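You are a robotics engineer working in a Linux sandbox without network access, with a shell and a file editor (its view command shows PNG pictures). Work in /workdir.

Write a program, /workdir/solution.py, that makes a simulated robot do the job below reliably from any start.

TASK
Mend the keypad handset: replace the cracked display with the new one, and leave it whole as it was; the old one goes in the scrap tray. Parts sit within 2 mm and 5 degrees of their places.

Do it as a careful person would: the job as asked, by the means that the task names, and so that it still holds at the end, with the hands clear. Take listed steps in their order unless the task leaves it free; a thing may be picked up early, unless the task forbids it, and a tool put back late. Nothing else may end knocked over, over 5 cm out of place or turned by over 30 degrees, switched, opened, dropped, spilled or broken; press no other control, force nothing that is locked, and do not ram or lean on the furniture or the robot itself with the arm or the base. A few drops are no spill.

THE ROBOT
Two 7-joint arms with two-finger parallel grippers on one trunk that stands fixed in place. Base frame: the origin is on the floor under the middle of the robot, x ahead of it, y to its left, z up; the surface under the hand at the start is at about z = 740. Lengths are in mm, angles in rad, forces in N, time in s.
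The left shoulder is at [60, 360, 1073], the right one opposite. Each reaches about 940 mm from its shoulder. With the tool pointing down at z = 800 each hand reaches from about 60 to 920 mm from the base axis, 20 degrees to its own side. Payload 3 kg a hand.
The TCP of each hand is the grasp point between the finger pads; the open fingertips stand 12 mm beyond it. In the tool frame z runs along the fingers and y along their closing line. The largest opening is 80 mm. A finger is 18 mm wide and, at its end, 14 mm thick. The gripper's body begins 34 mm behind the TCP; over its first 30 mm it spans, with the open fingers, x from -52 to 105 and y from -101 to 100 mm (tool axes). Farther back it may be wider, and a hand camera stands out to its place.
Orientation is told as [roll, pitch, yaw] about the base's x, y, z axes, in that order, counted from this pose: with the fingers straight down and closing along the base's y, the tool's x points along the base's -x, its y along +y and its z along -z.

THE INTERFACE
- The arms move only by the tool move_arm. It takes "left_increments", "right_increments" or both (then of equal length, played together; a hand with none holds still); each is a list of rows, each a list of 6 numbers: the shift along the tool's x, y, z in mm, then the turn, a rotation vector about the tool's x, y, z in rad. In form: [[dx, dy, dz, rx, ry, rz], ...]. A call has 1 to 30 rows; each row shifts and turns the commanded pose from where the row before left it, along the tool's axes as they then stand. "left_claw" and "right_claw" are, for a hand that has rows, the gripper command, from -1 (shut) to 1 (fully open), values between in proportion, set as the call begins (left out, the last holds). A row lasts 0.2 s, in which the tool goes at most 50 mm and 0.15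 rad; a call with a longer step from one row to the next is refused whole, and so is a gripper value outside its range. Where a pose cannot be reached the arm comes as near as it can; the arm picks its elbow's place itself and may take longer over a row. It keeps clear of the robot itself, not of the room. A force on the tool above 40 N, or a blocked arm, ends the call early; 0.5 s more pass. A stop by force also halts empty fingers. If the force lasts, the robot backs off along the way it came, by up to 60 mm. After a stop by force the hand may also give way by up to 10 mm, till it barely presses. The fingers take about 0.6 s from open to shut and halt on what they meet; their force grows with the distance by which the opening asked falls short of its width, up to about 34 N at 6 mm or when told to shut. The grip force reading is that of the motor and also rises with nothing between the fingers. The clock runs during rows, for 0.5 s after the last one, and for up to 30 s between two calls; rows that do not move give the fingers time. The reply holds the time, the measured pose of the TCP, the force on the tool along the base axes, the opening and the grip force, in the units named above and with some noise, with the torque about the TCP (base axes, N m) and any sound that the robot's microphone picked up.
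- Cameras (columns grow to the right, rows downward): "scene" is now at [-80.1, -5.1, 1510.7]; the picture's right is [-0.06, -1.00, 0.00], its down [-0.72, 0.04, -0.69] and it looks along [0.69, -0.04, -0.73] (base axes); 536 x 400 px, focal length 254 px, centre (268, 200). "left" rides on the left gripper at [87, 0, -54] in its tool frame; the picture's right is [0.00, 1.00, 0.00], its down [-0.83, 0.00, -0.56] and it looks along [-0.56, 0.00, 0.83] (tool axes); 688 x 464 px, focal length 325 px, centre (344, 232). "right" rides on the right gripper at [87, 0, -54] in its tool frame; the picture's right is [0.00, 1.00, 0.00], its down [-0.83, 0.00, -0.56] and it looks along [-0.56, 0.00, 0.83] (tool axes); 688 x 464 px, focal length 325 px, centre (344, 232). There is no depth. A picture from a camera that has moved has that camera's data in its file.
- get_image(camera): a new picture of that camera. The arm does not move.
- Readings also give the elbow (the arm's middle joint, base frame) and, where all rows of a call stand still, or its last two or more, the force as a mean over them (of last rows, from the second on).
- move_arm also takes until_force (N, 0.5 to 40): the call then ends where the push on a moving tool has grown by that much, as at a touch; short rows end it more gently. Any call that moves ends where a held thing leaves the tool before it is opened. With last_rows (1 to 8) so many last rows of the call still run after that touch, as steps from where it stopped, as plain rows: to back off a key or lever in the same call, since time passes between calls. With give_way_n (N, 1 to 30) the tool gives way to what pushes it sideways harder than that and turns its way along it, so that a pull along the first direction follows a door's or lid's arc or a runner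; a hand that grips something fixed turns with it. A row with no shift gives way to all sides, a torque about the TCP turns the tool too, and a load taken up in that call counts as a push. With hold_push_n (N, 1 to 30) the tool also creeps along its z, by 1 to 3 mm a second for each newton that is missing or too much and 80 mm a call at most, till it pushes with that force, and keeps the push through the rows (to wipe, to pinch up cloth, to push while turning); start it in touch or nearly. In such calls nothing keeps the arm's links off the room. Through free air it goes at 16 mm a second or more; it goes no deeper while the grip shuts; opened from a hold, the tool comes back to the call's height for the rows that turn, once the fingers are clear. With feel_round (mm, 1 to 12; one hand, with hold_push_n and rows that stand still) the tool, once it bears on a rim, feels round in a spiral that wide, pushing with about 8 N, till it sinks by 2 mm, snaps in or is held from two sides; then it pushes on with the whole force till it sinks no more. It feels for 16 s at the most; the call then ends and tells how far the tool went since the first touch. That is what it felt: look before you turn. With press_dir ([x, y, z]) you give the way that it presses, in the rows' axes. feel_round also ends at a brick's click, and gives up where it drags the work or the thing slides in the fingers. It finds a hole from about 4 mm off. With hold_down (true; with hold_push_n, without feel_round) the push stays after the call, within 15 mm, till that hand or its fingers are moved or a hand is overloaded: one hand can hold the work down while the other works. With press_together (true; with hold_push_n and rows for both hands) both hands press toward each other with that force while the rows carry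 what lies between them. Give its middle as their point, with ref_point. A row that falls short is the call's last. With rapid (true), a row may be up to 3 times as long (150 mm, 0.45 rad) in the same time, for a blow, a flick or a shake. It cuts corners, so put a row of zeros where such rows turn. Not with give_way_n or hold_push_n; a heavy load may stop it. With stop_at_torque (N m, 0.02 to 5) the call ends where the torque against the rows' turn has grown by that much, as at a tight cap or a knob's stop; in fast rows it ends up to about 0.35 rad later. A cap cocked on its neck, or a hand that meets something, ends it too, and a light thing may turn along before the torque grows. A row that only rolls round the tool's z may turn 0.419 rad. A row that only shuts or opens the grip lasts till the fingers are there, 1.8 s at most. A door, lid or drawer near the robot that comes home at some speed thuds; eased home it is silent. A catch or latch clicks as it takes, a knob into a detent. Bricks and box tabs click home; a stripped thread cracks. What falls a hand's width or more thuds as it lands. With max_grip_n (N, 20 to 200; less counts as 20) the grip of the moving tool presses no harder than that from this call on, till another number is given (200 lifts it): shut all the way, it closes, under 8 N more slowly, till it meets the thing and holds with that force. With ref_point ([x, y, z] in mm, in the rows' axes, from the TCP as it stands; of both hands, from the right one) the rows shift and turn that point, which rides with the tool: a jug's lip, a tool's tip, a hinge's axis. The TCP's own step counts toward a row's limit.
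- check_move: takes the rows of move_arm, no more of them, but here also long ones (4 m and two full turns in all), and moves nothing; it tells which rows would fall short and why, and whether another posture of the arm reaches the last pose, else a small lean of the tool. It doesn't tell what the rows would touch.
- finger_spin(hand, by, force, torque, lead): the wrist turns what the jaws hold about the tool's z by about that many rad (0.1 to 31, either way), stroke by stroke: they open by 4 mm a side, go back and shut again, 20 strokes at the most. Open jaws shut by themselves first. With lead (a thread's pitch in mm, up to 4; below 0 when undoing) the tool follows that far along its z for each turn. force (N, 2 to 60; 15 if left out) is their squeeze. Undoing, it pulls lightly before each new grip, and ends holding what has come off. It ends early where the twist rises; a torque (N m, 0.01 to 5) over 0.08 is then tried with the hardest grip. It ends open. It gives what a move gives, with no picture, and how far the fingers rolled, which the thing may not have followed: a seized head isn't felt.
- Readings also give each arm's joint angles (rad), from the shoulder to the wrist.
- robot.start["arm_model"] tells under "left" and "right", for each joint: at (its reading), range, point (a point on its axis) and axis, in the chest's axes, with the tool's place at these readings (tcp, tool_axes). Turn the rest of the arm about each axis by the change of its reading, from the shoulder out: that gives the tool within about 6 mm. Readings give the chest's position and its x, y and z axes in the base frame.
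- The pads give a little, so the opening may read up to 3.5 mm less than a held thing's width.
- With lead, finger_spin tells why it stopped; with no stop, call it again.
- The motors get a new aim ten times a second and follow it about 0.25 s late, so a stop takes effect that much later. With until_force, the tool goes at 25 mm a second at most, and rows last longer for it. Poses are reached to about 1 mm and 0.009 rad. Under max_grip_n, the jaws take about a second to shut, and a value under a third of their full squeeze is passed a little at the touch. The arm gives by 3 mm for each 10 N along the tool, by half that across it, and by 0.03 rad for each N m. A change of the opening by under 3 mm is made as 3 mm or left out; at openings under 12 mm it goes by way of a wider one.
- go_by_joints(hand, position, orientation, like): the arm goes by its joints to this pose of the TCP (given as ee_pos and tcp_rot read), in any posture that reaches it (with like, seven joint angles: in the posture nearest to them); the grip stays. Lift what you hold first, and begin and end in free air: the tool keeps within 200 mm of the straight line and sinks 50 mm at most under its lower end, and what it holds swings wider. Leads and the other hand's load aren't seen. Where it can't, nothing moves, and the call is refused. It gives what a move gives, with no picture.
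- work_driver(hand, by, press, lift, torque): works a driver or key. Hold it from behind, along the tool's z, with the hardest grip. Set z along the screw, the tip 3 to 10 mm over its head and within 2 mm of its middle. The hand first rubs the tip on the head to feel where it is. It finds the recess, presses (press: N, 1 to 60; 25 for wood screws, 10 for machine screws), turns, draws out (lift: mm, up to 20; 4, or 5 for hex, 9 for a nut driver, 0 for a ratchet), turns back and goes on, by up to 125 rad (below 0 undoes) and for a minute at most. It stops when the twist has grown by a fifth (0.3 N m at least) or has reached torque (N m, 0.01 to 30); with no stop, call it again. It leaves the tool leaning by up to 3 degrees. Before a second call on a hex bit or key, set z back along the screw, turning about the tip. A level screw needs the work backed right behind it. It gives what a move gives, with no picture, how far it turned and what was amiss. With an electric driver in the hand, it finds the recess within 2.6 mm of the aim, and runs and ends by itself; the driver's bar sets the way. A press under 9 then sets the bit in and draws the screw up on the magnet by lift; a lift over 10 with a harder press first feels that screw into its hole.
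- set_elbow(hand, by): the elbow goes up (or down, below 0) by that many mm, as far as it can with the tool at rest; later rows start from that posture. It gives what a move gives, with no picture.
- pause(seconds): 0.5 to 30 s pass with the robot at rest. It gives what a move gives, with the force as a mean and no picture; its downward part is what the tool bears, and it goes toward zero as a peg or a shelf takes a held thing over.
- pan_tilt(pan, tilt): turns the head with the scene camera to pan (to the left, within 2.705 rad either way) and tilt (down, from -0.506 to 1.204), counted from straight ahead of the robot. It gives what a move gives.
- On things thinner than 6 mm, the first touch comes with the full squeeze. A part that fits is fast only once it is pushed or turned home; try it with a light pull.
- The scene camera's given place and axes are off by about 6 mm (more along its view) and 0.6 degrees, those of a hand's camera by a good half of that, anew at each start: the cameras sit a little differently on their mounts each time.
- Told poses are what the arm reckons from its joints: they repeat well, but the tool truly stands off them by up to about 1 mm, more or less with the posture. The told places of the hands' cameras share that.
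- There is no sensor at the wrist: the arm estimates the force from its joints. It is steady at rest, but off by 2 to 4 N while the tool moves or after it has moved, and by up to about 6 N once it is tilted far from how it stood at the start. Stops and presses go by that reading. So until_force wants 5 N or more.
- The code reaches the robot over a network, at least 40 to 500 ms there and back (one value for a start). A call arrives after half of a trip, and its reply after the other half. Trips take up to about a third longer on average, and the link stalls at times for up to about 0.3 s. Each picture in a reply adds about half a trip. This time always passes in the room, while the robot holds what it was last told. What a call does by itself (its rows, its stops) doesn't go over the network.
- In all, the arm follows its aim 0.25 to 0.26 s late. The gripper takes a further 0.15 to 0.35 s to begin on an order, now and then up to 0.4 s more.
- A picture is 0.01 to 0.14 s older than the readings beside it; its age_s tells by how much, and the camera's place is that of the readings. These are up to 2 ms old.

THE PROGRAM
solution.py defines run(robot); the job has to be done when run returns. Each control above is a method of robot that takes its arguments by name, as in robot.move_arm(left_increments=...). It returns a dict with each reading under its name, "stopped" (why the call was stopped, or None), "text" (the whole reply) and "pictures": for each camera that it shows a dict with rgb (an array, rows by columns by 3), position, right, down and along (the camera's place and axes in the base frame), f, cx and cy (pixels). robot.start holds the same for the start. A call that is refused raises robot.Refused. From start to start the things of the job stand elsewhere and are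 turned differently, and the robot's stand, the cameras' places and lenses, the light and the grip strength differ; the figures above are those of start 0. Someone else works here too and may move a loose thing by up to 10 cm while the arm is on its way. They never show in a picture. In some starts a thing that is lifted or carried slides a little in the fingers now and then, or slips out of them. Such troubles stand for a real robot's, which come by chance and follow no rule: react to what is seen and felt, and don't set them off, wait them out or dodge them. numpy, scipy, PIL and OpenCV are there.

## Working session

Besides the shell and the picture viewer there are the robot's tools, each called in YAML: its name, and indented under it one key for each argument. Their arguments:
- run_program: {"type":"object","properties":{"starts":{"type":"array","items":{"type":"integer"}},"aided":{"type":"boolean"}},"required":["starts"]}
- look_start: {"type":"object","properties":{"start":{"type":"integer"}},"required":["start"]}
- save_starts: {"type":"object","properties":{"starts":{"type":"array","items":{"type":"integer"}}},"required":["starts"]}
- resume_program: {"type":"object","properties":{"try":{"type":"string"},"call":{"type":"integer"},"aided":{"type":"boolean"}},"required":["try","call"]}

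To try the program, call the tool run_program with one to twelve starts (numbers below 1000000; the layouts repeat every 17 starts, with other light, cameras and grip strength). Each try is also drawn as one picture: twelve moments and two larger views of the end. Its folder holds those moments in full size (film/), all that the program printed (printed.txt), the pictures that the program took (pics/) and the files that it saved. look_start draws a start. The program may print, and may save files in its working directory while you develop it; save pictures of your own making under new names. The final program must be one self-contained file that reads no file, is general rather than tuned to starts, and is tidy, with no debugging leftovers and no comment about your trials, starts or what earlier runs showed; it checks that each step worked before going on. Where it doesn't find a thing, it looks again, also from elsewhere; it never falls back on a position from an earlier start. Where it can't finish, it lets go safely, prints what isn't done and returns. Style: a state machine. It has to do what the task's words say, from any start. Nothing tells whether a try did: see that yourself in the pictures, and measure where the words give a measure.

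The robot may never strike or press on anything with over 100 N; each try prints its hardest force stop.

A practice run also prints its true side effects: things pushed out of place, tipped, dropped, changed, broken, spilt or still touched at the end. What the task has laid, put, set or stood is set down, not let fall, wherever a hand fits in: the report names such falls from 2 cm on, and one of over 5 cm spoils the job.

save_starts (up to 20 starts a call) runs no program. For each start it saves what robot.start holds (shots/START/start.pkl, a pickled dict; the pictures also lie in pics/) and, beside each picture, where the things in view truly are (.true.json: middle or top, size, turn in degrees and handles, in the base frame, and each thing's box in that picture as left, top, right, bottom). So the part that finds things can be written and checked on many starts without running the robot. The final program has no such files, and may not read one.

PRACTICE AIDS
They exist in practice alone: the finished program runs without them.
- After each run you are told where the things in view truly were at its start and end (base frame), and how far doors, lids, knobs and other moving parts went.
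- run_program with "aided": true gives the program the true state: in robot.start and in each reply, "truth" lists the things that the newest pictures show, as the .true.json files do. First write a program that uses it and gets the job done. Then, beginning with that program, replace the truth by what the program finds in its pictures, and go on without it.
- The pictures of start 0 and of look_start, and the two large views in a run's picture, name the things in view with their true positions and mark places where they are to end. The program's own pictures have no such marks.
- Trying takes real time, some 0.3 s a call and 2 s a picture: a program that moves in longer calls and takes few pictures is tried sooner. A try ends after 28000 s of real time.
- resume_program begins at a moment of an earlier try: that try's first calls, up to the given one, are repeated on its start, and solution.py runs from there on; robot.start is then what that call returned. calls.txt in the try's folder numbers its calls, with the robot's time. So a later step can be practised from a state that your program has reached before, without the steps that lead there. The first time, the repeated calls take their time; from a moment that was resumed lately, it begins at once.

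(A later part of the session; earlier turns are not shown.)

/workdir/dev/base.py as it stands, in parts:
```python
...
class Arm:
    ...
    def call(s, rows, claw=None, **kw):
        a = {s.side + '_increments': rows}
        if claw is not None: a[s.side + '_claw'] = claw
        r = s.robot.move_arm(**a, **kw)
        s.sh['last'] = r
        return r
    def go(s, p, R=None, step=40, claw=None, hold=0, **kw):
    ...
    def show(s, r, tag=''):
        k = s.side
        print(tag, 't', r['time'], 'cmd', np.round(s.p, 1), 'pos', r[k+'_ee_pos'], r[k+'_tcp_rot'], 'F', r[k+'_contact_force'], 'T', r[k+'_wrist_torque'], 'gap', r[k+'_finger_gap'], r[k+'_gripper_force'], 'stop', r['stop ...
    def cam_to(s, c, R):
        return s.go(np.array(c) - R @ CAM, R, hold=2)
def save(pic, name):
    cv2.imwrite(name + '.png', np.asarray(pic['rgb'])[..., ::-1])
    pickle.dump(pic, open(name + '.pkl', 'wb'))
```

run_program:
  starts: [0]
  aided: true

```text
start 0: the program ran to its end; ended at 30 s after 23 calls; force stops 0; side effects: none; picture: runs/002_start0/film.png
truly, at the start (base frame, mm): new display middle [522.0, -187.0, 756.0], turned -56.0 degrees; keypad middle [638.0, -85.0, 776.0], turned -90.0 degrees; phone body middle [664.0, -85.0, 767.0], turned -90.0 degrees; display frame middle [664.0, -85.0, 772.0], turned -90.0 degrees; front cover middle [664.0, -85.0, 773.0], turned -90.0 degrees; cracked display middle [688.0, -85.0, 771.0], turned -90.0 degrees; scrap tray top [649.0, 185.0, 744.0], turned -90.0 degrees; red parts board middle [522.0, -187.0, 747.0], turned -56.0 degrees; scrap tray middle [649.0, 185.0, 753.0], turned -90.0 degrees; leaflet middle [912.0, -117.0, 873.0], turned -86.0 degrees
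truly, at the end (base frame, mm): new display middle [522.0, -187.0, 756.0], turned -56.0 degrees; keypad middle [638.0, -85.0, 776.0], turned -90.0 degrees; phone body middle [664.0, -85.0, 767.0], turned -90.0 degrees; display frame middle [664.0, -85.0, 772.0], turned -90.0 degrees; front cover middle [664.0, -85.0, 773.0], turned -90.0 degrees; cracked display middle [688.0, -85.0, 771.0], turned -90.0 degrees; scrap tray top [649.0, 185.0, 744.0], turned -90.0 degrees; red parts board middle [522.0, -187.0, 747.0], turned -56.0 degrees; leaflet middle [912.0, -117.0, 873.0], turned -86.0 degrees; scrap tray middle [649.0, 185.0, 753.0], turned -90.0 degrees
: [138.0, -348.1, 1390.0]
left joints allow a turn about the tool's z of: [4.363, -2.967]
chest position: [0.2, -0.1, 1073.1]
chest axes: [[1.0, 0.0001, -0.0002], [-0.0001, 1.0, 0.0001], [0.0002, -0.0001, 1.0]]
head pan, tilt: [-0.061, 0.812] dict_keys(['stopped', 'text', 'time', 'left_ee_pos', 'left_tcp_rot', 'left_contact_force', 'left_wrist_torque', 'left_finger_gap', 'left_gripper_force', 'left_joint angles', 'left_elbow', 'right_ee_pos', 'right_tcp_rot', 'right_contact_force', 'right_wrist_torque', 'right_finger_gap', 'right_gripper_force', 'right_joint angles', 'right_elbow', "left joints allow a turn about the tool's z of", 'chest position', 'chest axes', 'head pan, tilt', 'truth', 'pictures']) dict_keys([])
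 t 4.2 cmd [ 721.7 -122.9  989.7] pos [721.7, -122.9, 989.4] [-0.004, -0.651, 0.073] F [-0.2, 2.6, -0.8] T [-0.16, 0.1, -0.04] gap 80.1 0.0 stop None []
 t 6.1 cmd [ 821.7   -2.9 1009.7] pos [821.6, -2.8, 1008.8] [0.002, -0.649, 0.07] F [-0.3, 1.1, 0.2] T [-0.08, 0.13, 0.03] gap 80.1 0.1 stop None []
 t 8.4 cmd [ 821.7 -212.9 1009.7] pos [821.6, -213.0, 1009.2] [0.003, -0.649, 0.068] F [-0.1, 2.4, -0.8] T [-0.13, 0.09, -0.05] gap 80.1 0.2 stop None []
 t 10.7 cmd [791.7  -2.9 909.7] pos [791.6, -2.4, 909.9] [0.002, -0.649, 0.068] F [0.3, 2.8, 0.2] T [-0.21, 0.21, 0.01] gap 80.1 0.2 stop None []
 t 13.1 cmd [ 791.7 -212.9  909.7] pos [791.4, -212.6, 909.9] [0.003, -0.649, 0.068] F [0.2, 4.1, -2.1] T [-0.29, 0.1, -0.18] gap 80.1 0.0 stop None []
 t 15.4 cmd [647. -85. 896.] pos [646.9, -84.0, 896.6] [0.002, 0.002, 0.002] F [0.7, 0.2, 0.8] T [0.14, 0.04, -0.07] gap 80.1 0.2 stop None []
 t 16.8 cmd [657. -85. 826.] pos [657.1, -84.7, 826.2] [0.002, 0.002, 0.002] F [0.2, 1.4, -1.1] T [-0.08, 0.07, 0.09] gap 80.1 0.1 stop None []
 t 18.3 cmd [670.9 -85.  796.2] pos [671.0, -84.4, 796.3] [0.002, 0.248, 0.004] F [-1.5, 2.2, -0.4] T [-0.11, -0.09, 0.18] gap 80.1 0.1 stop None []
 t 22.0 cmd [664.1 -93.  816. ] pos [664.1, -91.8, 816.2] [0.002, -0.002, 1.567] F [-0.1, 3.0, -1.7] T [-0.19, -0.06, -0.05] gap 80.1 0.2 stop None []
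 t 23.9 cmd [664.1 -88.2 819.2] pos [664.0, -87.3, 820.1] [-0.002, -0.45, 1.573] F [-1.2, 0.9, 0.1] T [0.06, -0.13, -0.07] gap 80.1 0.1 stop None []
 t 27.6 cmd [647. -85. 896.] pos [647.2, -84.6, 896.9] [0.0, -0.004, 0.0] F [-1.0, 2.0, -1.5] T [-0.04, -0.1, -0.05] gap 80.1 0.0 stop None []
 t 29.4 cmd [631.2 -85.  819.1] pos [631.0, -83.3, 820.1] [0.0, -0.4, 0.0] F [-0.7, 2.5, 0.4] T [-0.18, 0.07, 0.06] gap 80.1 0.0 stop None []
```

```bash
cd /workdir; ls runs/002_start0 runs/002_start0/*/; head -40 runs/002_start0/printed.txt
```

```text
runs/002_start0:
calls.txt
film
film.png
leaf.pkl
leaf.png
leafa.pkl
leafa.png
leafb.pkl
leafb.png
leafc.pkl
leafc.png
leafd.pkl
leafd.png
ph0.pkl
ph0.png
ph1.pkl
ph1.png
ph2.pkl
ph2.png
ph3.pkl
ph3.png
ph4.pkl
ph4.png
pics
printed.txt
solution.py

runs/002_start0/film/:
00_0s.png
01_6s.png
02_6s.png
03_13s.png
04_13s.png
05_18s.png
06_18s.png
07_24s.png
08_24s.png
09_29s.png
10_29s.png
11_30s.png

runs/002_start0/pics/:
000_left.json
000_left.png
000_right.json
000_right.png
000_scene.json
000_scene.png
003_right.json
003_right.png
006_right.json
006_right.png
008_right.json
008_right.png
010_right.json
010_right.png
013_right.json
013_right.png
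016_right.json
016_right.png
019_right.json
019_right.png
021_right.json
021_right.png
024_right.json
024_right.png
028_right.json
028_right.png
 t 2.0 cmd [ 450.  400. 1050.] pos [450.1, 400.1, 1050.0] [-0.003, -0.002, -0.002] F [0.9, -1.0, 0.8] T [0.05, 0.08, -0.05] gap 80.1 0.0 stop None []
time: 2.0
left_ee_pos: [450.1, 400.1, 1050.0]
left_tcp_rot: [-0.003, -0.002, -0.002]
left_contact_force: [0.9, -1.0, 0.8]
left_wrist_torque: [0.05, 0.08, -0.05]
left_finger_gap: 80.1
left_gripper_force: 0.0
left_joint angles: [0.065, -0.461, -0.161, 2.59, -0.08, 1.007, -0.038]
left_elbow: [-6.9, 378.0, 1391.9]
right_ee_pos: [577.4, -280.5, 1018.7]
right_tcp_rot: [0.0, 0.002, -0.002]
right_contact_force: [-0.5, 2.0, -1.0]
right_wrist_torque: [-0.11, -0.02, 0.07]
right_finger_gap: 80.1
right_gripper_force: 0.0
right_joint angles: [0.082, -0.012, 0.07, 2.225, 0.002, 0.929, 0.152]
right_elbow: [138.0, -348.1, 1390.0]
left joints allow a turn about the tool's z of: [4.363, -2.967]
chest position: [0.2, -0.1, 1073.1]
chest axes: [[1.0, 0.0001, -0.0002], [-0.0001, 1.0, 0.0001], [0.0002, -0.0001, 1.0]]
head pan, tilt: [-0.061, 0.812] dict_keys(['stopped', 'text', 'time', 'left_ee_pos', 'left_tcp_rot', 'left_contact_force', 'left_wrist_torque', 'left_finger_gap', 'left_gripper_force', 'left_joint angles', 'left_elbow', 'right_ee_pos', 'right_tcp_rot', 'right_contact_force', 'right_wrist_torque', 'right_finger_gap', 'right_gripper_force', 'right_joint angles', 'right_elbow', "left joints allow a turn about the tool's z of", 'chest position', 'chest axes', 'head pan, tilt', 'truth', 'pictures']) dict_keys([])
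 t 4.2 cmd [ 721.7 -122.9  989.7] pos [721.7, -122.9, 989.4] [-0.004, -0.651, 0.073] F [-0.2, 2.6, -0.8] T [-0.16, 0.1, -0.04] gap 80.1 0.0 stop None []
 t 6.1 cmd [ 821.7   -2.9 1009.7] pos [821.6, -2.8, 1008.8] [0.002, -0.649, 0.07] F [-0.3, 1.1, 0.2] T [-0.08, 0.13, 0.03] gap 80.1 0.1 stop None []
 t 8.4 cmd [ 821.7 -212.9 1009.7] pos [821.6, -213.0, 1009.2] [0.003, -0.649, 0.068] F [-0.1, 2.4, -0.8] T [-0.13, 0.09, -0.05] gap 80.1 0.2 stop None []
 t 10.7 cmd [791.7  -2.9 909.7] pos [791.6, -2.4, 909.9] [0.002, -0.649, 0.068] F [0.3, 2.8, 0.2] T [-0.21, 0.21, 0.01] gap 80.1 0.2 stop None []
 t 13.1 cmd [ 791.7 -212.9  909.7] pos [791.4, -212.6, 909.9] [0.003, -0.649, 0.068] F [0.2, 4.1, -2.1] T [-0.29, 0.1, -0.18] gap 80.1 0.0 stop None []
 t 15.4 cmd [647. -85. 896.] pos [646.9, -84.0, 896.6] [0.002, 0.002, 0.002] F [0.7, 0.2, 0.8] T [0.14, 0.04, -0.07] gap 80.1 0.2 stop None []
 t 16.8 cmd [657. -85. 826.] pos [657.1, -84.7, 826.2] [0.002, 0.002, 0.002] F [0.2, 1.4, -1.1] T [-0.08, 0.07, 0.09] gap 80.1 0.1 stop None []
 t 18.3 cmd [670.9 -85.  796.2] pos [671.0, -84.4, 796.3] [0.002, 0.248, 0.004] F [-1.5, 2.2, -0.4] T [-0.11, -0.09, 0.18] gap 80.1 0.1 stop None []
 t 22.0 cmd [664.1 -93.  816. ] pos [664.1, -91.8, 816.2] [0.002, -0.002, 1.567] F [-0.1, 3.0, -1.7] T [-0.19, -0.06, -0.05] gap 80.1 0.2 stop None []
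 t 23.9 cmd [664.1 -88.2 819.2] pos [664.0, -87.3, 820.1] [-0.002, -0.45, 1.573] F [-1.2, 0.9, 0.1] T [0.06, -0.13, -0.07] gap 80.1 0.1 stop None []
 t 27.6 cmd [647. -85. 896.] pos [647.2, -84.6, 896.9] [0.0, -0.004, 0.0] F [-1.0, 2.0, -1.5] T [-0.04, -0.1, -0.05] gap 80.1 0.0 stop None []
 t 29.4 cmd [631.2 -85.  819.1] pos [631.0, -83.3, 820.1] [0.0, -0.4, 0.0] F [-0.7, 2.5, 0.4] T [-0.18, 0.07, 0.06] gap 80.1 0.0 stop None []
```

```bash
cd /workdir; cat > mont.py <<'E'
import sys,cv2,numpy as np
# mont.py out scale cols rot(0/1) files[:x0,y0,x1,y1]...
out,sc,cols,rot=sys.argv[1],float(sys.argv[2]),int(sys.argv[3]),int(sys.argv[4])
ims=[]
for f in sys.argv[5:]:
    b=None
    if ':' in f: f,b=f.split(':'); b=[int(v) for v in b.split(',')]
    im=cv2.imread(f)
    if b: im=im[b[1]:b[3],b[0]:b[2]]
    if rot: im=im[::-1,::-1]
    ims.append(cv2.resize(im,None,fx=sc,fy=sc,interpolation=cv2.INTER_CUBIC if sc>=1 else cv2.INTER_AREA))
h=max(i.shape[0] for i in ims); w=max(i.shape[1] for i in ims)
rows=(len(ims)+cols-1)//cols
W=np.zeros((h*rows,w*cols,3),np.uint8)
for k,i in enumerate(ims): W[k//cols*h:k//cols*h+i.shape[0],k%cols*w:k%cols*w+i.shape[1]]=i
cv2.imwrite(out,W)
E
d=runs/002_start0; python3 mont.py pics/a.png 2 1 1 $d/leaf.png;  python3 mont.py pics/b.png 1.3 2 1 $d/leaf[abcd].png; python3 mont.py pics/c.png 1.3 2 1 $d/ph[0123].png
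```

```text
(no output)
```

View /workdir/pics/a.png

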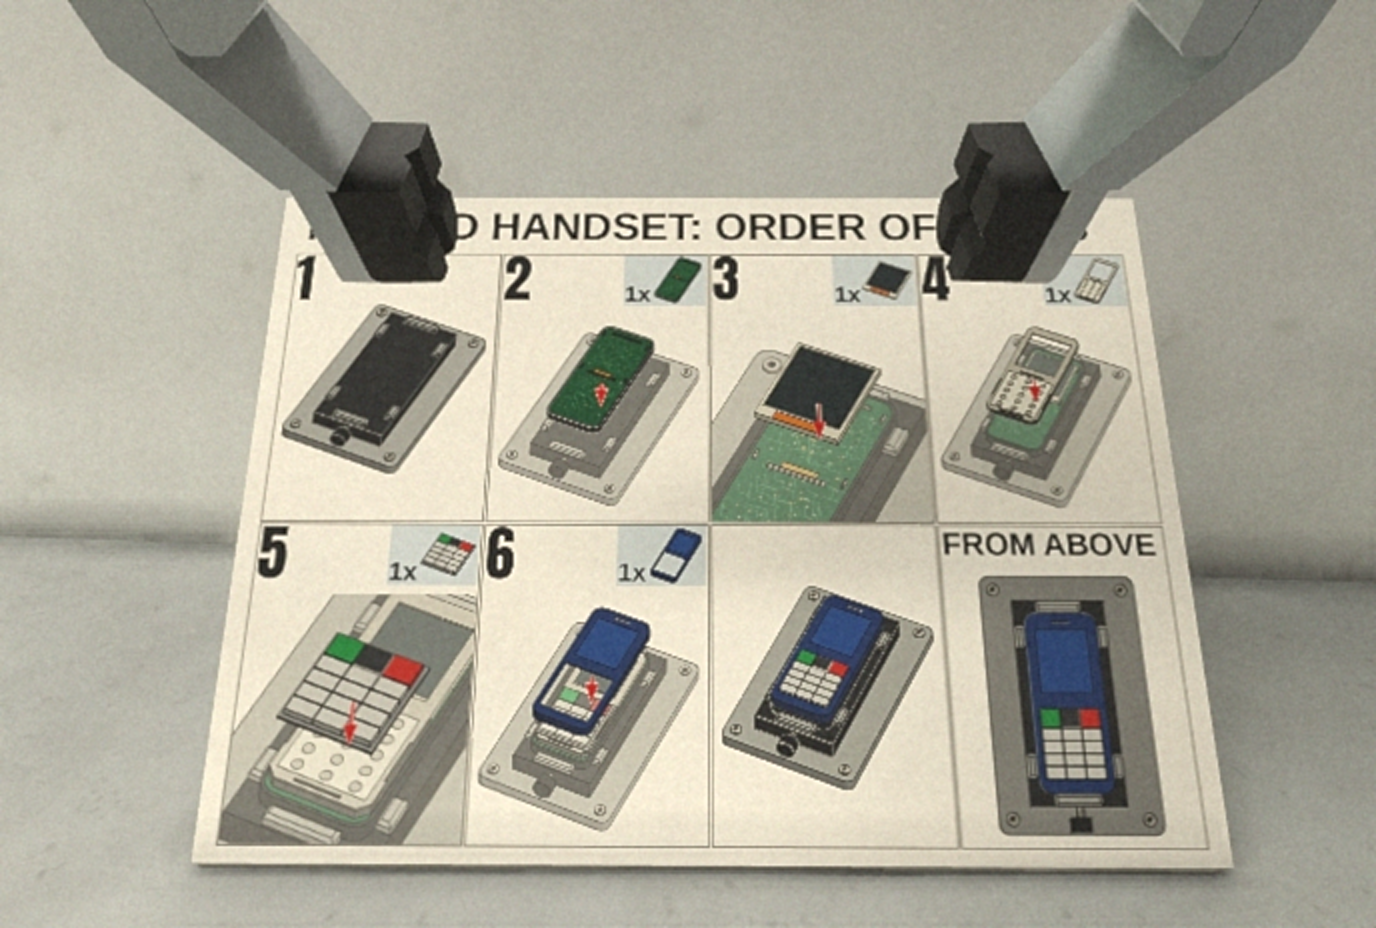

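View /workdir/pics/b.png

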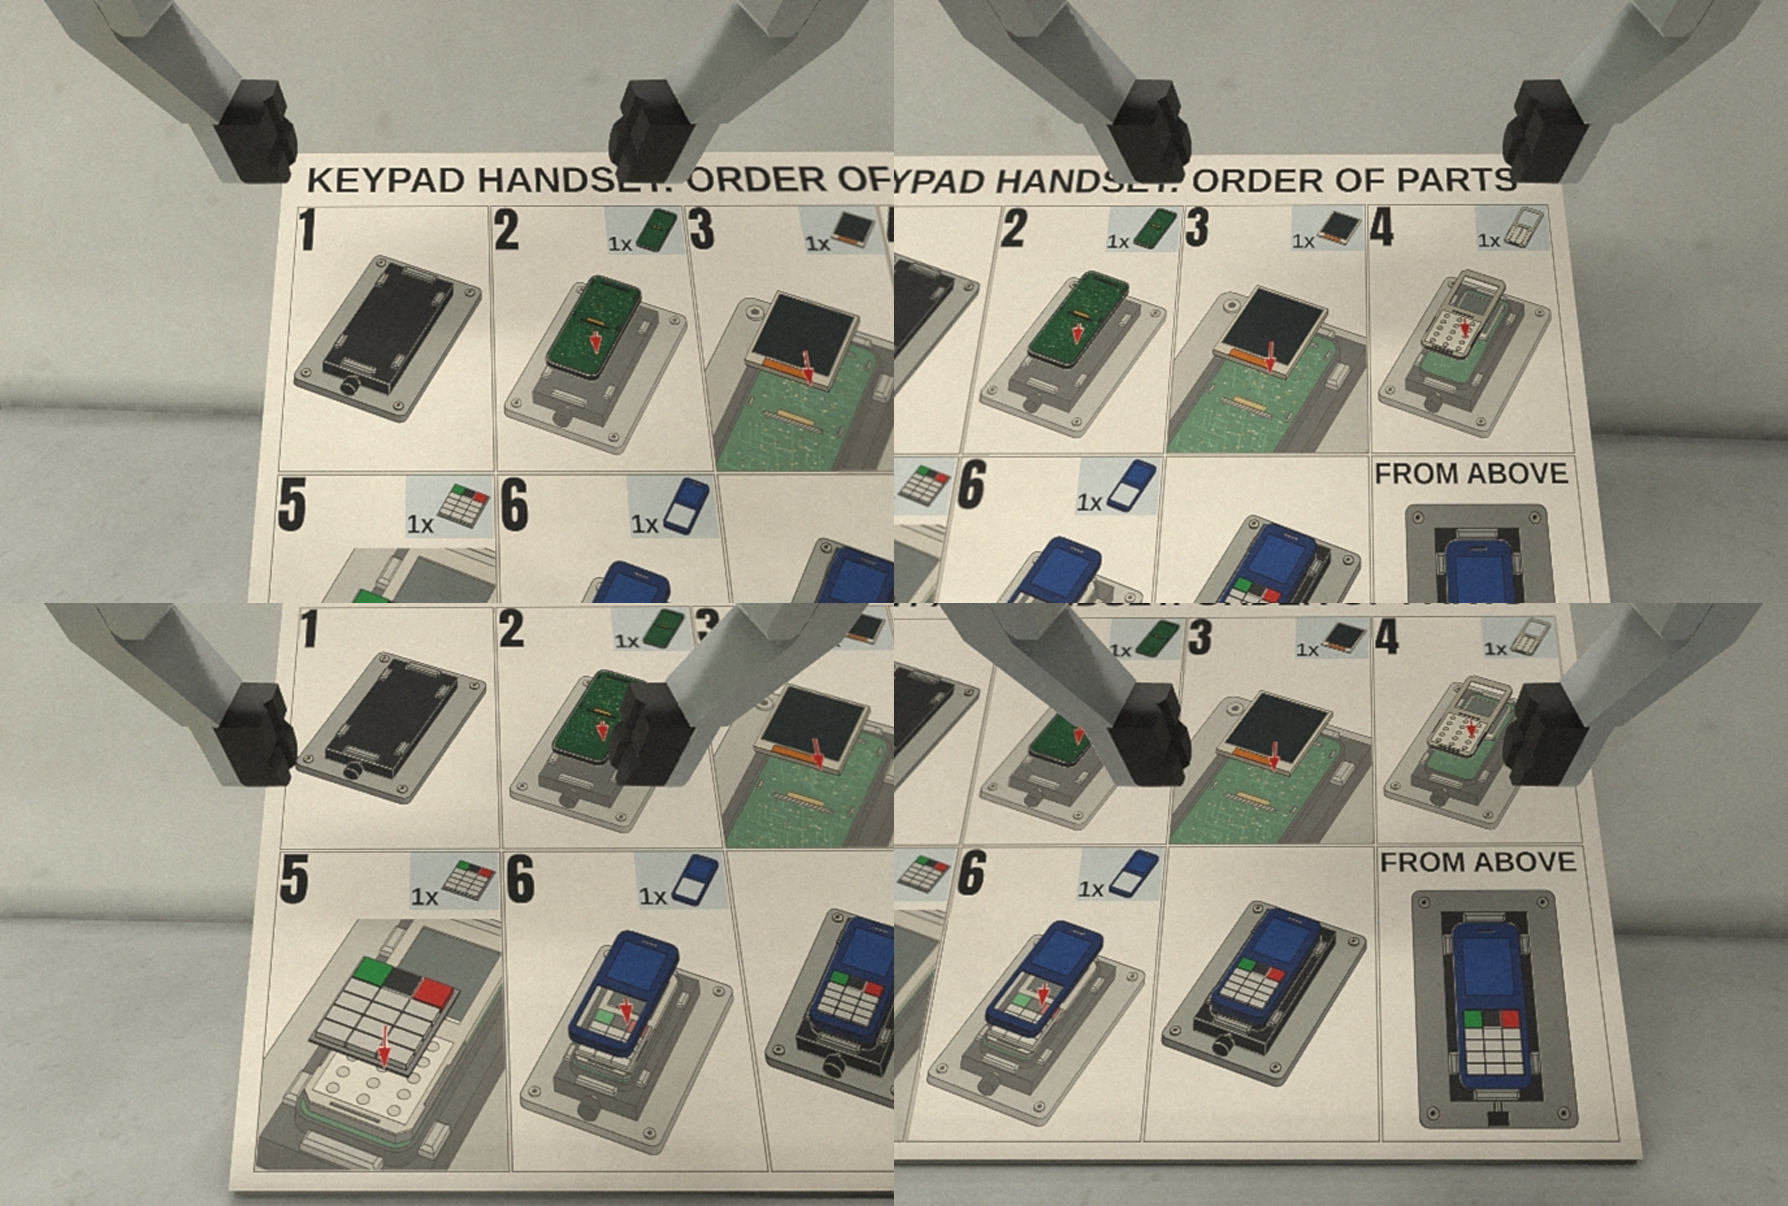

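View /workdir/pics/c.png

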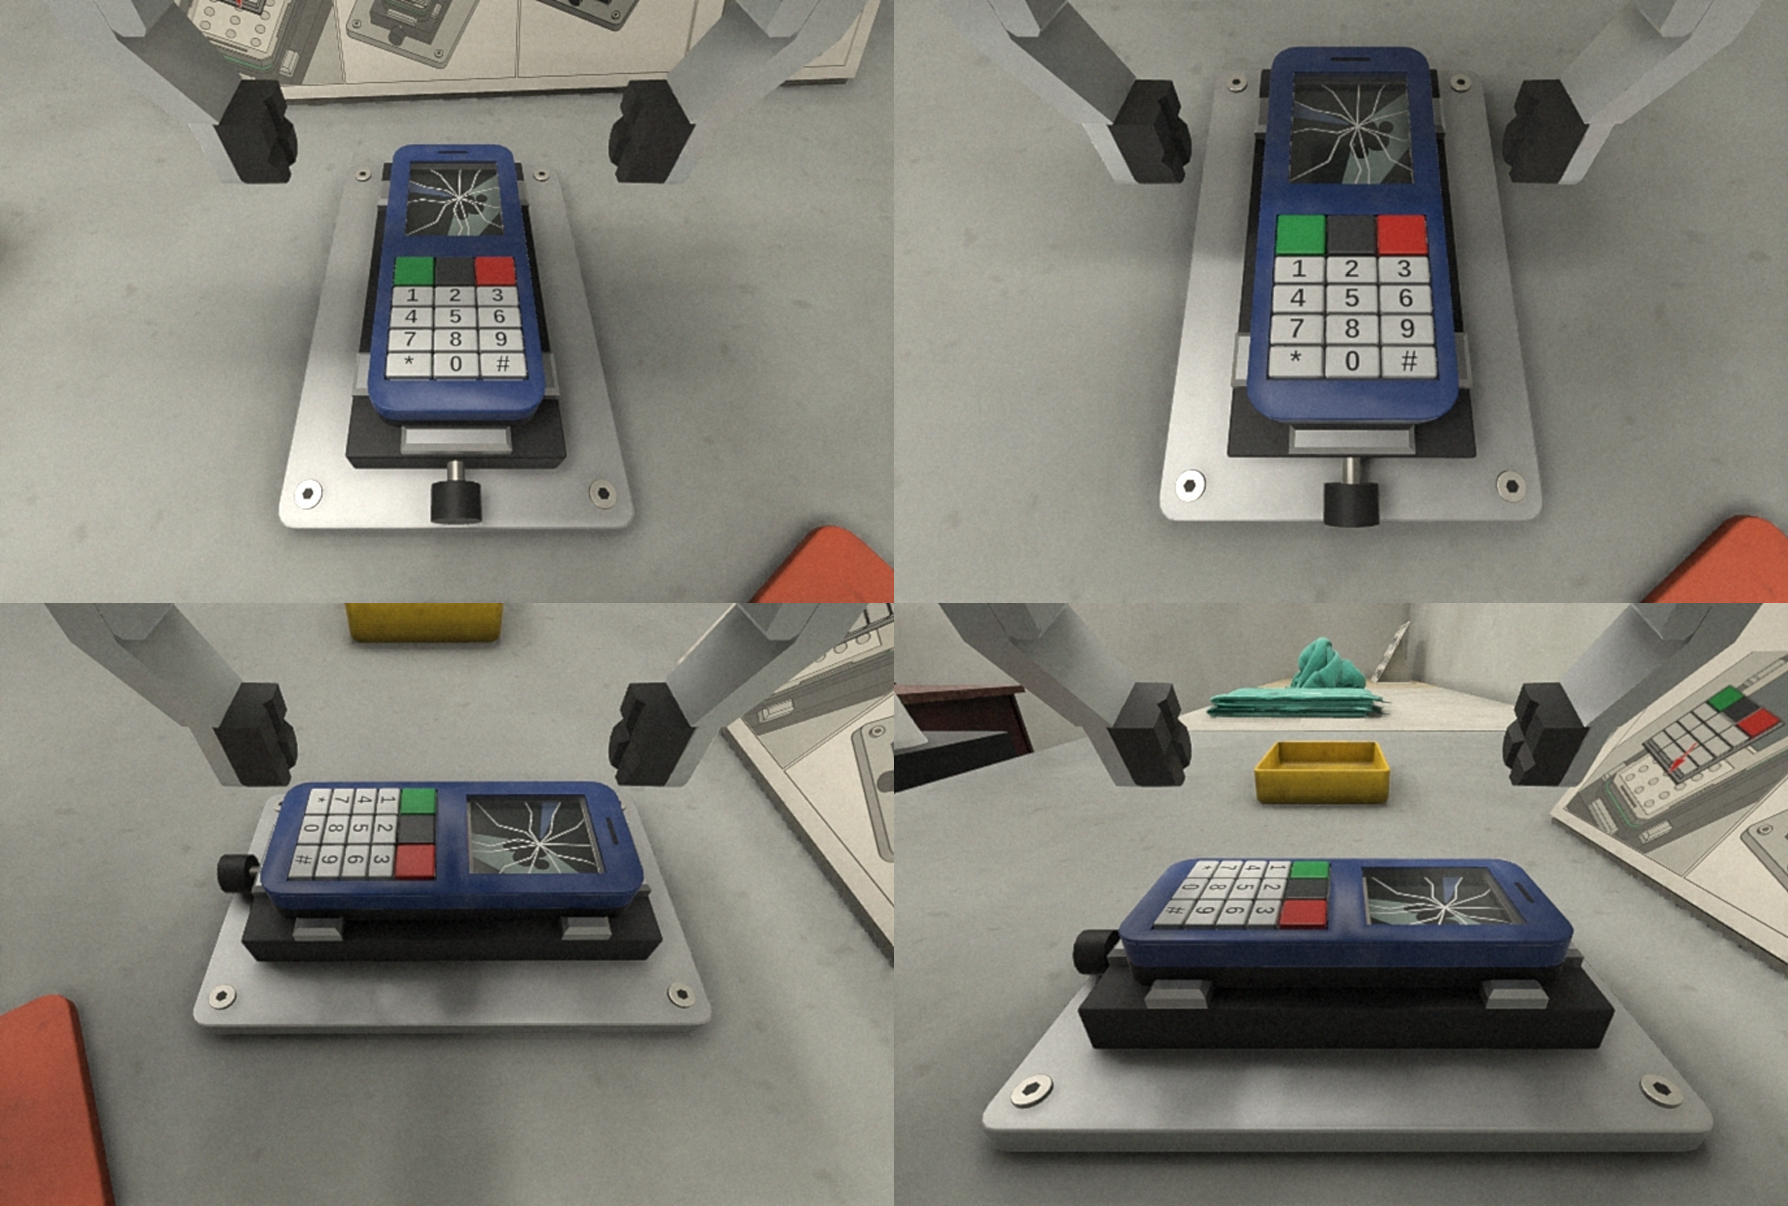

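```bash
cd /workdir; cat >> dev/base.py <<'E'
def truth(sh, name):
    for t in sh['last'].get('truth', []):
        if t['name'] == name and 'centre' in t: return t
def pt(r):
    for t in r.get('truth', []):
        if 'centre' in t and t['name'] not in ('leaflet',): print('     ', t['name'], t['centre'], t['yaw'], t['tilt'], t['foot_top_z'])
E
cat > dev/e2.py <<'E'
def run(robot):
    sh={'last':robot.start}
    L,Rr=Arm(robot,'left',sh),Arm(robot,'right',sh)
    def shot(name,cams=('right','left')):
        for c in cams:
            r=robot.get_image(camera=c)
            save(r['pictures'][c],name+'_'+c[0])
        pt(r)
    L.go([500,300,950],rot(0,-0.3,-1.57))
    L.cam_to([520,130,815],rot(0,-0.55,-1.57))
    Rr.go([520,-50,850],rot(0,0,1.57))
    Rr.go([520,-50,765],hold=3)
    shot('f0')
    Rr.go([520,-50,765],claw=-0.2,hold=5)
    shot('f1')
    r=Rr.go([520,-50,745],step=1,until_force=6); print(r['text'])
    r=Rr.call([[0]*6]*4); Rr.show(r)
    shot('f2')
    Rr.go([520,-50,765],hold=3)
    Rr.go([520,-50,765],rot(0,0,0.0),claw=0.2,hold=3)
    shot('f3')
    Rr.go([520,-50,850],hold=3,claw=1)
    Rr.go([664,-85,850],hold=3,claw=0.6)
    L.cam_to([520,130,900],rot(0,-0.55,-1.57))
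    L.cam_to([660,120,815],rot(0,-0.55,-1.57))
    Rr.go([664,-85,800],hold=3)
    Rr.go([664,-85,783],step=5,hold=3)
    shot('c0')
    r=Rr.go([664,-85,783],claw=-1,hold=8)
    shot('c1')
    for z in (785,787,789,791,793,796,800,810):
        r=Rr.go([664,-85,z],step=1,hold=3)
        if 'sound' in r['text'] or 'click' in r['text']: print(r['text'])
        shot('c%d'%z,('left',))
    r=Rr.go([664,-85,850],hold=3)
    shot('c2')
E
cat dev/base.py dev/e2.py > solution.py
```

```text
(no output)
```

run_program:
  starts: [0]
  aided: true

```text
start 0: the program ran to its end; ended at 56 s after 47 calls; force stops 2, the hardest at 49 N; side effects: none; picture: runs/003_start0/film.png
truly, at the start (base frame, mm): new display middle [522.0, -187.0, 756.0], turned -56.0 degrees; keypad middle [638.0, -85.0, 776.0], turned -90.0 degrees; phone body middle [664.0, -85.0, 767.0], turned -90.0 degrees; display frame middle [664.0, -85.0, 772.0], turned -90.0 degrees; front cover middle [664.0, -85.0, 773.0], turned -90.0 degrees; cracked display middle [688.0, -85.0, 771.0], turned -90.0 degrees; scrap tray top [649.0, 185.0, 744.0], turned -90.0 degrees; red parts board middle [522.0, -187.0, 747.0], turned -56.0 degrees; scrap tray middle [649.0, 185.0, 753.0], turned -90.0 degrees; leaflet middle [912.0, -117.0, 873.0], turned -86.0 degrees
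truly, at the end (base frame, mm): new display middle [522.0, -187.0, 756.0], turned -56.0 degrees; keypad middle [638.0, -85.0, 776.0], turned -90.0 degrees; phone body middle [664.0, -85.0, 767.0], turned -90.0 degrees; display frame middle [664.0, -85.0, 772.0], turned -90.0 degrees; front cover middle [664.0, -85.0, 773.0], turned -90.0 degrees; cracked display middle [688.0, -85.0, 771.0], turned -90.0 degrees; scrap tray top [649.0, 185.0, 744.0], turned -90.0 degrees; scrap tray middle [649.0, 185.0, 753.0], turned -90.0 degrees; red parts board middle [522.0, -187.0, 747.0], turned -56.0 degrees; leaflet middle [912.0, -117.0, 873.0], turned -86.0 degrees
 gap 0.0 26.5 stop None []
      new display [522.0, -187.0, 756.0] -56.0 0 [754.0, 758.0]
      keypad [638.0, -85.0, 776.0] -90.0 0 [774.0, 778.0]
      phone body [664.0, -85.0, 767.0] -90.0 0 [762.0, 771.0]
      display frame [664.0, -85.0, 772.0] -90.0 0 [769.0, 775.0]
      front cover [664.0, -85.0, 773.0] -90.0 0 [769.0, 777.0]
      cracked display [688.0, -85.0, 771.0] -90.0 0 [769.0, 773.0]
      scrap tray [649.0, 185.0, 753.0] -90.0 0 [740.0, 766.0]
      red parts board [522.0, -187.0, 747.0] -56.0 0 [740.0, 754.0]
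 t 51.1 cmd [664. -85. 800.] pos [662.8, -81.8, 801.9] [0.021, -0.035, 0.51] F [-0.8, 2.2, -2.7] T [-0.1, -0.07, -0.03] gap 0.0 26.2 stop None []
      new display [522.0, -187.0, 756.0] -56.0 0 [754.0, 758.0]
      keypad [638.0, -85.0, 776.0] -90.0 0 [774.0, 778.0]
      phone body [664.0, -85.0, 767.0] -90.0 0 [762.0, 771.0]
      display frame [664.0, -85.0, 772.0] -90.0 0 [769.0, 775.0]
      front cover [664.0, -85.0, 773.0] -90.0 0 [769.0, 777.0]
      cracked display [688.0, -85.0, 771.0] -90.0 0 [769.0, 773.0]
      scrap tray [649.0, 185.0, 753.0] -90.0 0 [740.0, 766.0]
      red parts board [522.0, -187.0, 747.0] -56.0 0 [740.0, 754.0]
 t 54.4 cmd [664. -85. 810.] pos [662.4, -82.7, 811.6] [0.021, -0.035, 0.51] F [-0.8, 1.8, -1.9] T [0.06, 0.01, -0.19] gap 0.0 26.3 stop None []
      new display [522.0, -187.0, 756.0] -56.0 0 [754.0, 758.0]
      keypad [638.0, -85.0, 776.0] -90.0 0 [774.0, 778.0]
      phone body [664.0, -85.0, 767.0] -90.0 0 [762.0, 771.0]
      display frame [664.0, -85.0, 772.0] -90.0 0 [769.0, 775.0]
      front cover [664.0, -85.0, 773.0] -90.0 0 [769.0, 777.0]
      cracked display [688.0, -85.0, 771.0] -90.0 0 [769.0, 773.0]
      scrap tray [649.0, 185.0, 753.0] -90.0 0 [740.0, 766.0]
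      red parts board [522.0, -187.0, 747.0] -56.0 0 [740.0, 754.0]
 t 55.9 cmd [664. -85. 850.] pos [662.2, -82.3, 851.9] [0.021, -0.035, 0.51] F [-0.1, 1.7, -0.8] T [-0.02, -0.08, 0.08] gap 0.0 26.6 stop None []
      new display [522.0, -187.0, 756.0] -56.0 0 [754.0, 758.0]
      keypad [638.0, -85.0, 776.0] -90.0 0 [774.0, 778.0]
      phone body [664.0, -85.0, 767.0] -90.0 0 [762.0, 771.0]
      display frame [664.0, -85.0, 772.0] -90.0 0 [769.0, 775.0]
      front cover [664.0, -85.0, 773.0] -90.0 0 [769.0, 777.0]
      cracked display [688.0, -85.0, 771.0] -90.0 0 [769.0, 773.0]
      scrap tray [649.0, 185.0, 753.0] -90.0 0 [740.0, 766.0]
      red parts board [522.0, -187.0, 747.0] -56.0 0 [740.0, 754.0]
```

```bash
cd /workdir; d=runs/003_start0; grep -v '^      ' $d/printed.txt | cut -c1-330 | head -60; python3 mont.py pics/a.png 1 2 1 $d/f[0123]_l.png $d/c0_?.png
```

```text
 t 3.2 cmd [500. 300. 950.] pos [499.9, 299.9, 949.6] [0.004, -0.302, -1.572] F [-1.6, -1.3, -0.7] T [0.09, -0.16, -0.01] gap 80.1 0.0 stop None []
 t 5.8 cmd [520.1  27.6 814.4] pos [520.2, 27.2, 814.2] [-0.004, -0.548, -1.573] F [-1.5, 0.5, -0.5] T [-0.07, -0.14, -0.04] gap 80.1 0.1 stop None []
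 t 8.9 cmd [520. -50. 850.] pos [521.9, -56.3, 854.4] [0.004, 0.0, 1.524] F [-1.1, 1.6, -0.5] T [-0.08, -0.06, 0.14] gap 80.1 0.0 stop None []
 t 10.7 cmd [520. -50. 765.] pos [521.6, -56.6, 769.7] [0.003, 0.0, 1.52] F [-0.7, 2.0, 0.1] T [-0.16, -0.01, 0.14] gap 80.1 0.0 stop None []
 t 13.4 cmd [520. -50. 765.] pos [521.6, -56.6, 769.7] [0.003, 0.0, 1.52] F [-0.7, 1.9, 0.0] T [-0.15, -0.01, 0.15] gap 32.1 0.1 stop None []
 t 18.5 cmd [521.6 -56.7 752.2] pos [521.6, -56.7, 752.2] [0.003, 0.0, 1.52] F [0.4, 2.2, 0.4] T [-0.17, 0.16, 0.1] gap 32.1 0.0 stop stopped in row 20 (right hand): the force on the tool changed by as much as was asked; the commanded pose now lies on the row's line, as far along as the tool got []
time: 18.5
left_ee_pos: [520.3, 27.6, 814.4]
left_tcp_rot: [-0.004, -0.548, -1.573]
left_contact_force: [-1.5, -0.2, -0.7]
left_wrist_torque: [-0.13, -0.15, 0.09]
left_finger_gap: 80.1
left_gripper_force: 0.1
left_joint angles: [0.45, 0.473, 0.155, 2.197, 1.192, 0.414, -2.094]
left_elbow: [250.0, 254.0, 1317.1]
right_ee_pos: [521.6, -56.7, 752.2]
right_tcp_rot: [0.003, 0.0, 1.52]
right_contact_force: [0.4, 2.2, 0.4]
right_wrist_torque: [-0.17, 0.16, 0.1]
right_finger_gap: 32.1
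right_gripper_force: 0.0
right_joint angles: [0.337, 0.62, 0.211, 2.154, -0.314, 0.398, -0.719]
right_elbow: [290.1, -260.9, 1283.1]
right joints allow a turn about the tool's z of: [2.967, -3.491]
chest position: [-0.0, 0.0, 1073.1]
chest axes: [[1.0, 0.0, 0.0], [0.0, 1.0, 0.0], [0.0, 0.0, 1.0]]
head pan, tilt: [-0.061, 0.812]
stopped in row 20 (right hand): the force on the tool changed by as much as was asked; the commanded pose now lies on the row's line, as far along as the tool got
 t 19.9 cmd [521.6 -56.7 752.2] pos [521.6, -56.7, 752.2] [0.003, 0.0, 1.52] F [0.6, 2.1, 0.3] T [-0.16, 0.17, 0.1] gap 32.1 0.0 stop None []
 t 21.5 cmd [520. -50. 765.] pos [520.3, -49.9, 765.1] [0.003, 0.0, 1.52] F [-2.3, 0.9, -3.1] T [0.1, -0.24, -0.1] gap 32.1 0.0 stop None []
 t 24.2 cmd [507.2 -51.  762.6] pos [507.2, -51.0, 762.6] [0.018, -0.04, 0.484] F [-3.0, 0.4, -0.1] T [0.22, -0.11, 0.22] gap 48.3 0.0 stop stopped in row 11 (right hand): the force on the tool passed its limit at 49 N (the readings are from after the stop) (hand on the other arm); the commanded pose is now the measured one []
 t 26.2 cmd [520. -50. 850.] pos [521.0, -50.9, 849.7] [0.018, -0.029, 0.461] F [-0.8, 3.0, -0.3] T [-0.13, -0.11, -0.03] gap 80.1 0.0 stop None []
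 t 27.8 cmd [557.8 -61.5 848.3] pos [557.8, -61.5, 848.3] [0.023, -0.035, 0.511] F [0.4, 1.2, -1.6] T [-0.07, 0.15, 0.11] gap 63.9 0.1 stop stopped in row 3 (left hand): the force on the tool passed its limit at 40 N (the readings are from after the stop) (hand on the other arm); the commanded pose is now the measured one []
 t 29.4 cmd [520.1  27.6 899.4] pos [542.5, 42.6, 900.1] [0.023, -0.524, -1.553] F [-1.9, -1.9, -0.8] T [-0.02, -0.09, -0.03] gap 80.1 0.1 stop None []
 t 31.3 cmd [660.1  17.6 814.4] pos [683.9, 39.3, 818.2] [0.021, -0.526, -1.553] F [-0.9, -1.0, -1.2] T [-0.11, -0.01, -0.09] gap 80.1 0.1 stop None []
 t 33.1 cmd [664. -85. 800.] pos [662.6, -81.8, 801.5] [0.021, -0.035, 0.511] F [-0.9, 2.2, -1.4] T [-0.2, -0.05, -0.07] gap 63.9 0.1 stop None []
 t 35.1 cmd [664. -85. 783.] pos [663.2, -82.0, 788.9] [0.012, -0.037, 0.508] F [-2.0, 1.1, 8.1] T [-0.5, 0.07, -0.01] gap 63.9 0.1 stop None []
 t 38.4 cmd [664. -85. 783.] pos [663.7, -81.2, 790.5] [0.019, -0.036, 0.51] F [-3.2, 2.2, 11.0] T [-0.31, 0.1, -0.01] gap 0.0 26.7 stop None []
 t 40.2 cmd [664. -85. 785.] pos [663.7, -81.2, 790.6] [0.019, -0.036, 0.51] F [-1.8, 2.5, 7.6] T [-0.28, 0.05, 0.0] gap 0.0 26.8 stop None []
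 t 41.9 cmd [664. -85. 787.] pos [663.7, -81.2, 790.7] [0.019, -0.036, 0.51] F [0.1, 3.3, 3.5] T [-0.26, 0.02, -0.01] gap 0.0 26.5 stop None []
 t 43.7 cmd [664. -85. 789.] pos [662.6, -81.4, 790.8] [0.021, -0.035, 0.51] F [0.0, 2.8, -1.6] T [-0.2, 0.1, -0.07] gap 0.0 26.3 stop None []
 t 45.4 cmd [664. -85. 791.] pos [662.8, -81.5, 793.3] [0.021, -0.035, 0.51] F [-0.1, 2.6, -1.1] T [-0.22, 0.07, -0.12] gap 0.0 25.8 stop None []
 t 47.1 cmd [664. -85. 793.] pos [662.9, -81.5, 794.4] [0.021, -0.035, 0.51] F [-0.1, 1.9, -1.6] T [-0.1, 0.04, -0.11] gap 0.0 26.5 stop None []
 t 49.0 cmd [664. -85. 796.] pos [662.9, -81.5, 798.3] [0.021, -0.035, 0.51] F [-0.1, 3.5, -2.6] T [-0.2, -0.09, -0.02] gap 0.0 26.5 stop None []
 t 51.1 cmd [664. -85. 800.] pos [662.8, -81.8, 801.9] [0.021, -0.035, 0.51] F [-0.8, 2.2, -2.7] T [-0.1, -0.07, -0.03] gap 0.0 26.2 stop None []
 t 54.4 cmd [664. -85. 810.] pos [662.4, -82.7, 811.6] [0.021, -0.035, 0.51] F [-0.8, 1.8, -1.9] T [0.06, 0.01, -0.19] gap 0.0 26.3 stop None []
 t 55.9 cmd [664. -85. 850.] pos [662.2, -82.3, 851.9] [0.021, -0.035, 0.51] F [-0.1, 1.7, -0.8] T [-0.02, -0.08, 0.08] gap 0.0 26.6 stop None []
```

View /workdir/pics/a.png

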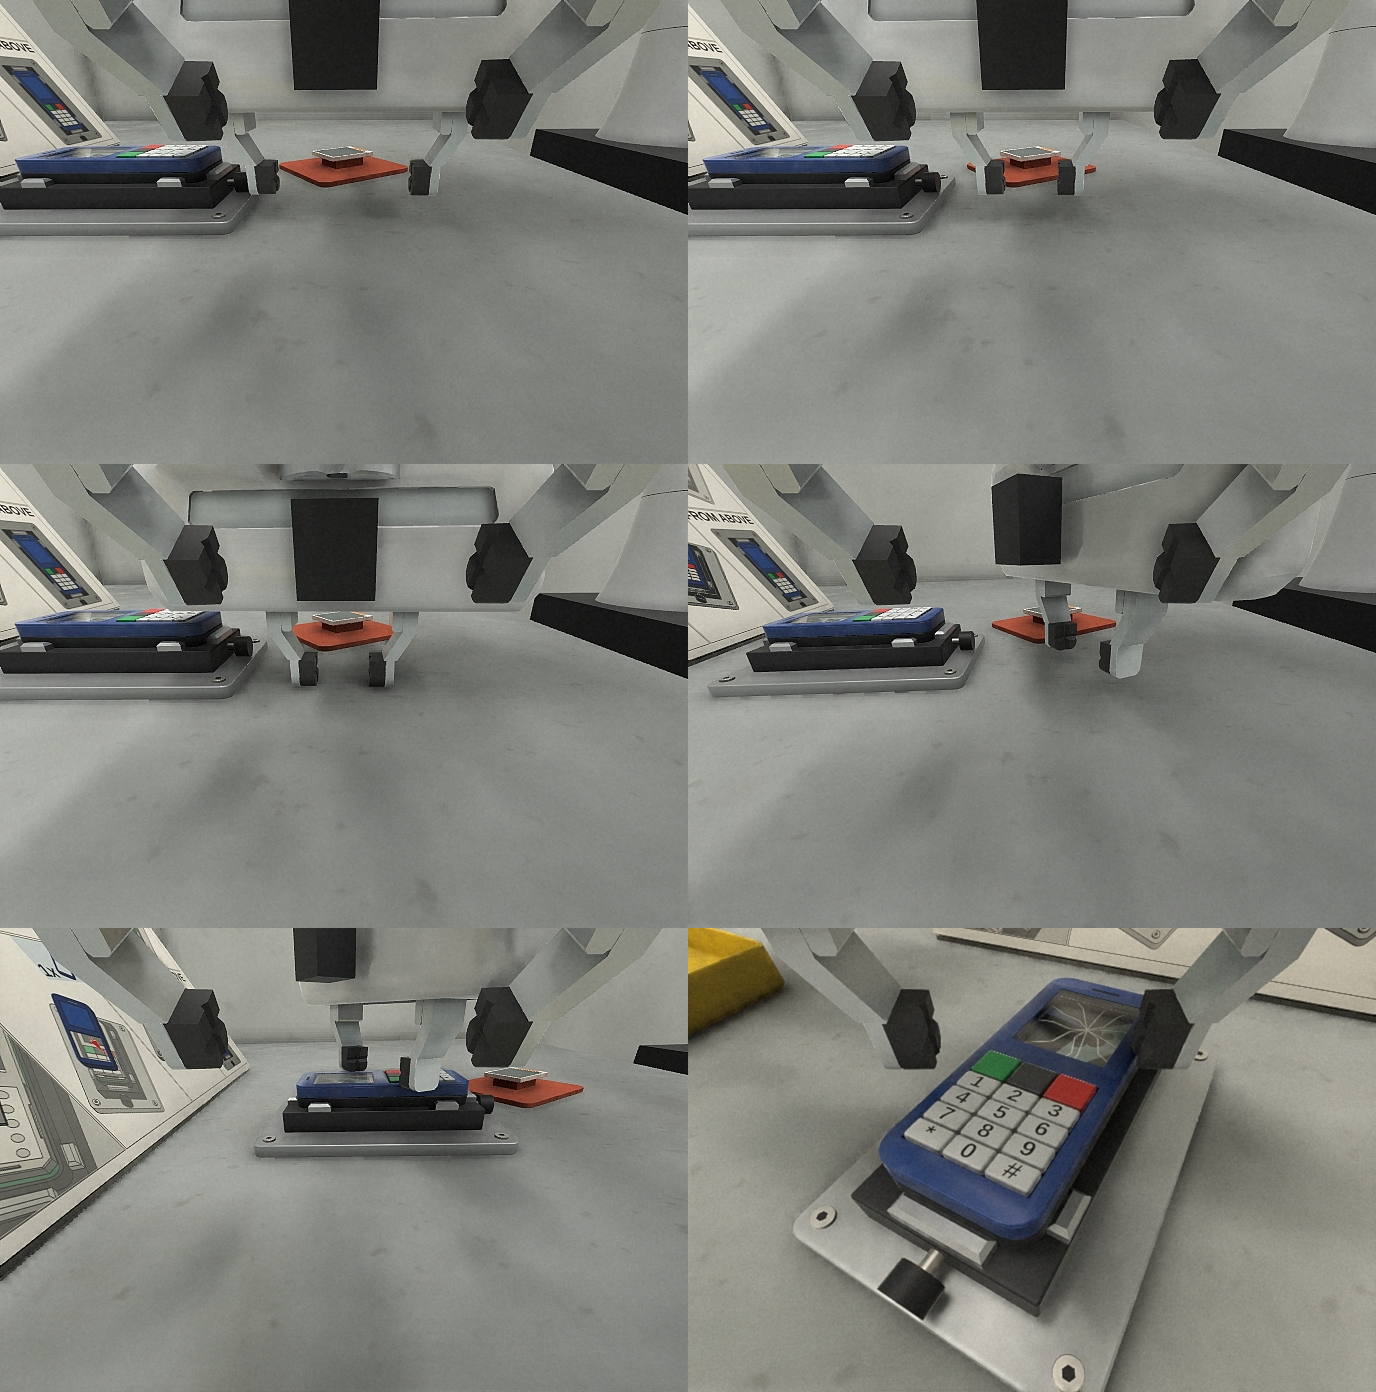

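```bash
cd /workdir; cat > dev/e3.py <<'E'
def run(robot):
    sh={'last':robot.start}
    L,Rr=Arm(robot,'left',sh),Arm(robot,'right',sh)
    def shot(name,cams=('right',)):
        for c in cams:
            r=robot.get_image(camera=c)
            save(r['pictures'][c],name+'_'+c[0])
        pt(r)
    L.go([450,400,1050])
    Rr.go([664,-85,850],hold=3,claw=0.6)
    Rr.go([664,-85,800],hold=3)
    Rr.go([664,-85,783],step=5,hold=3)
    shot('c0')
    r=Rr.go([664,-85,783],claw=-1,hold=8)
    shot('c1')
    for z in (785,787,789,791,793,796,800,810):
        r=Rr.go([664,-85,z],step=1,hold=3)
        print(r['text'].split('\n')[22:])
        shot('c%d'%z)
    r=Rr.go([664,-85,850],hold=3)
    shot('c2')
E
cat dev/base.py dev/e3.py > solution.py
```

```text
(no output)
```

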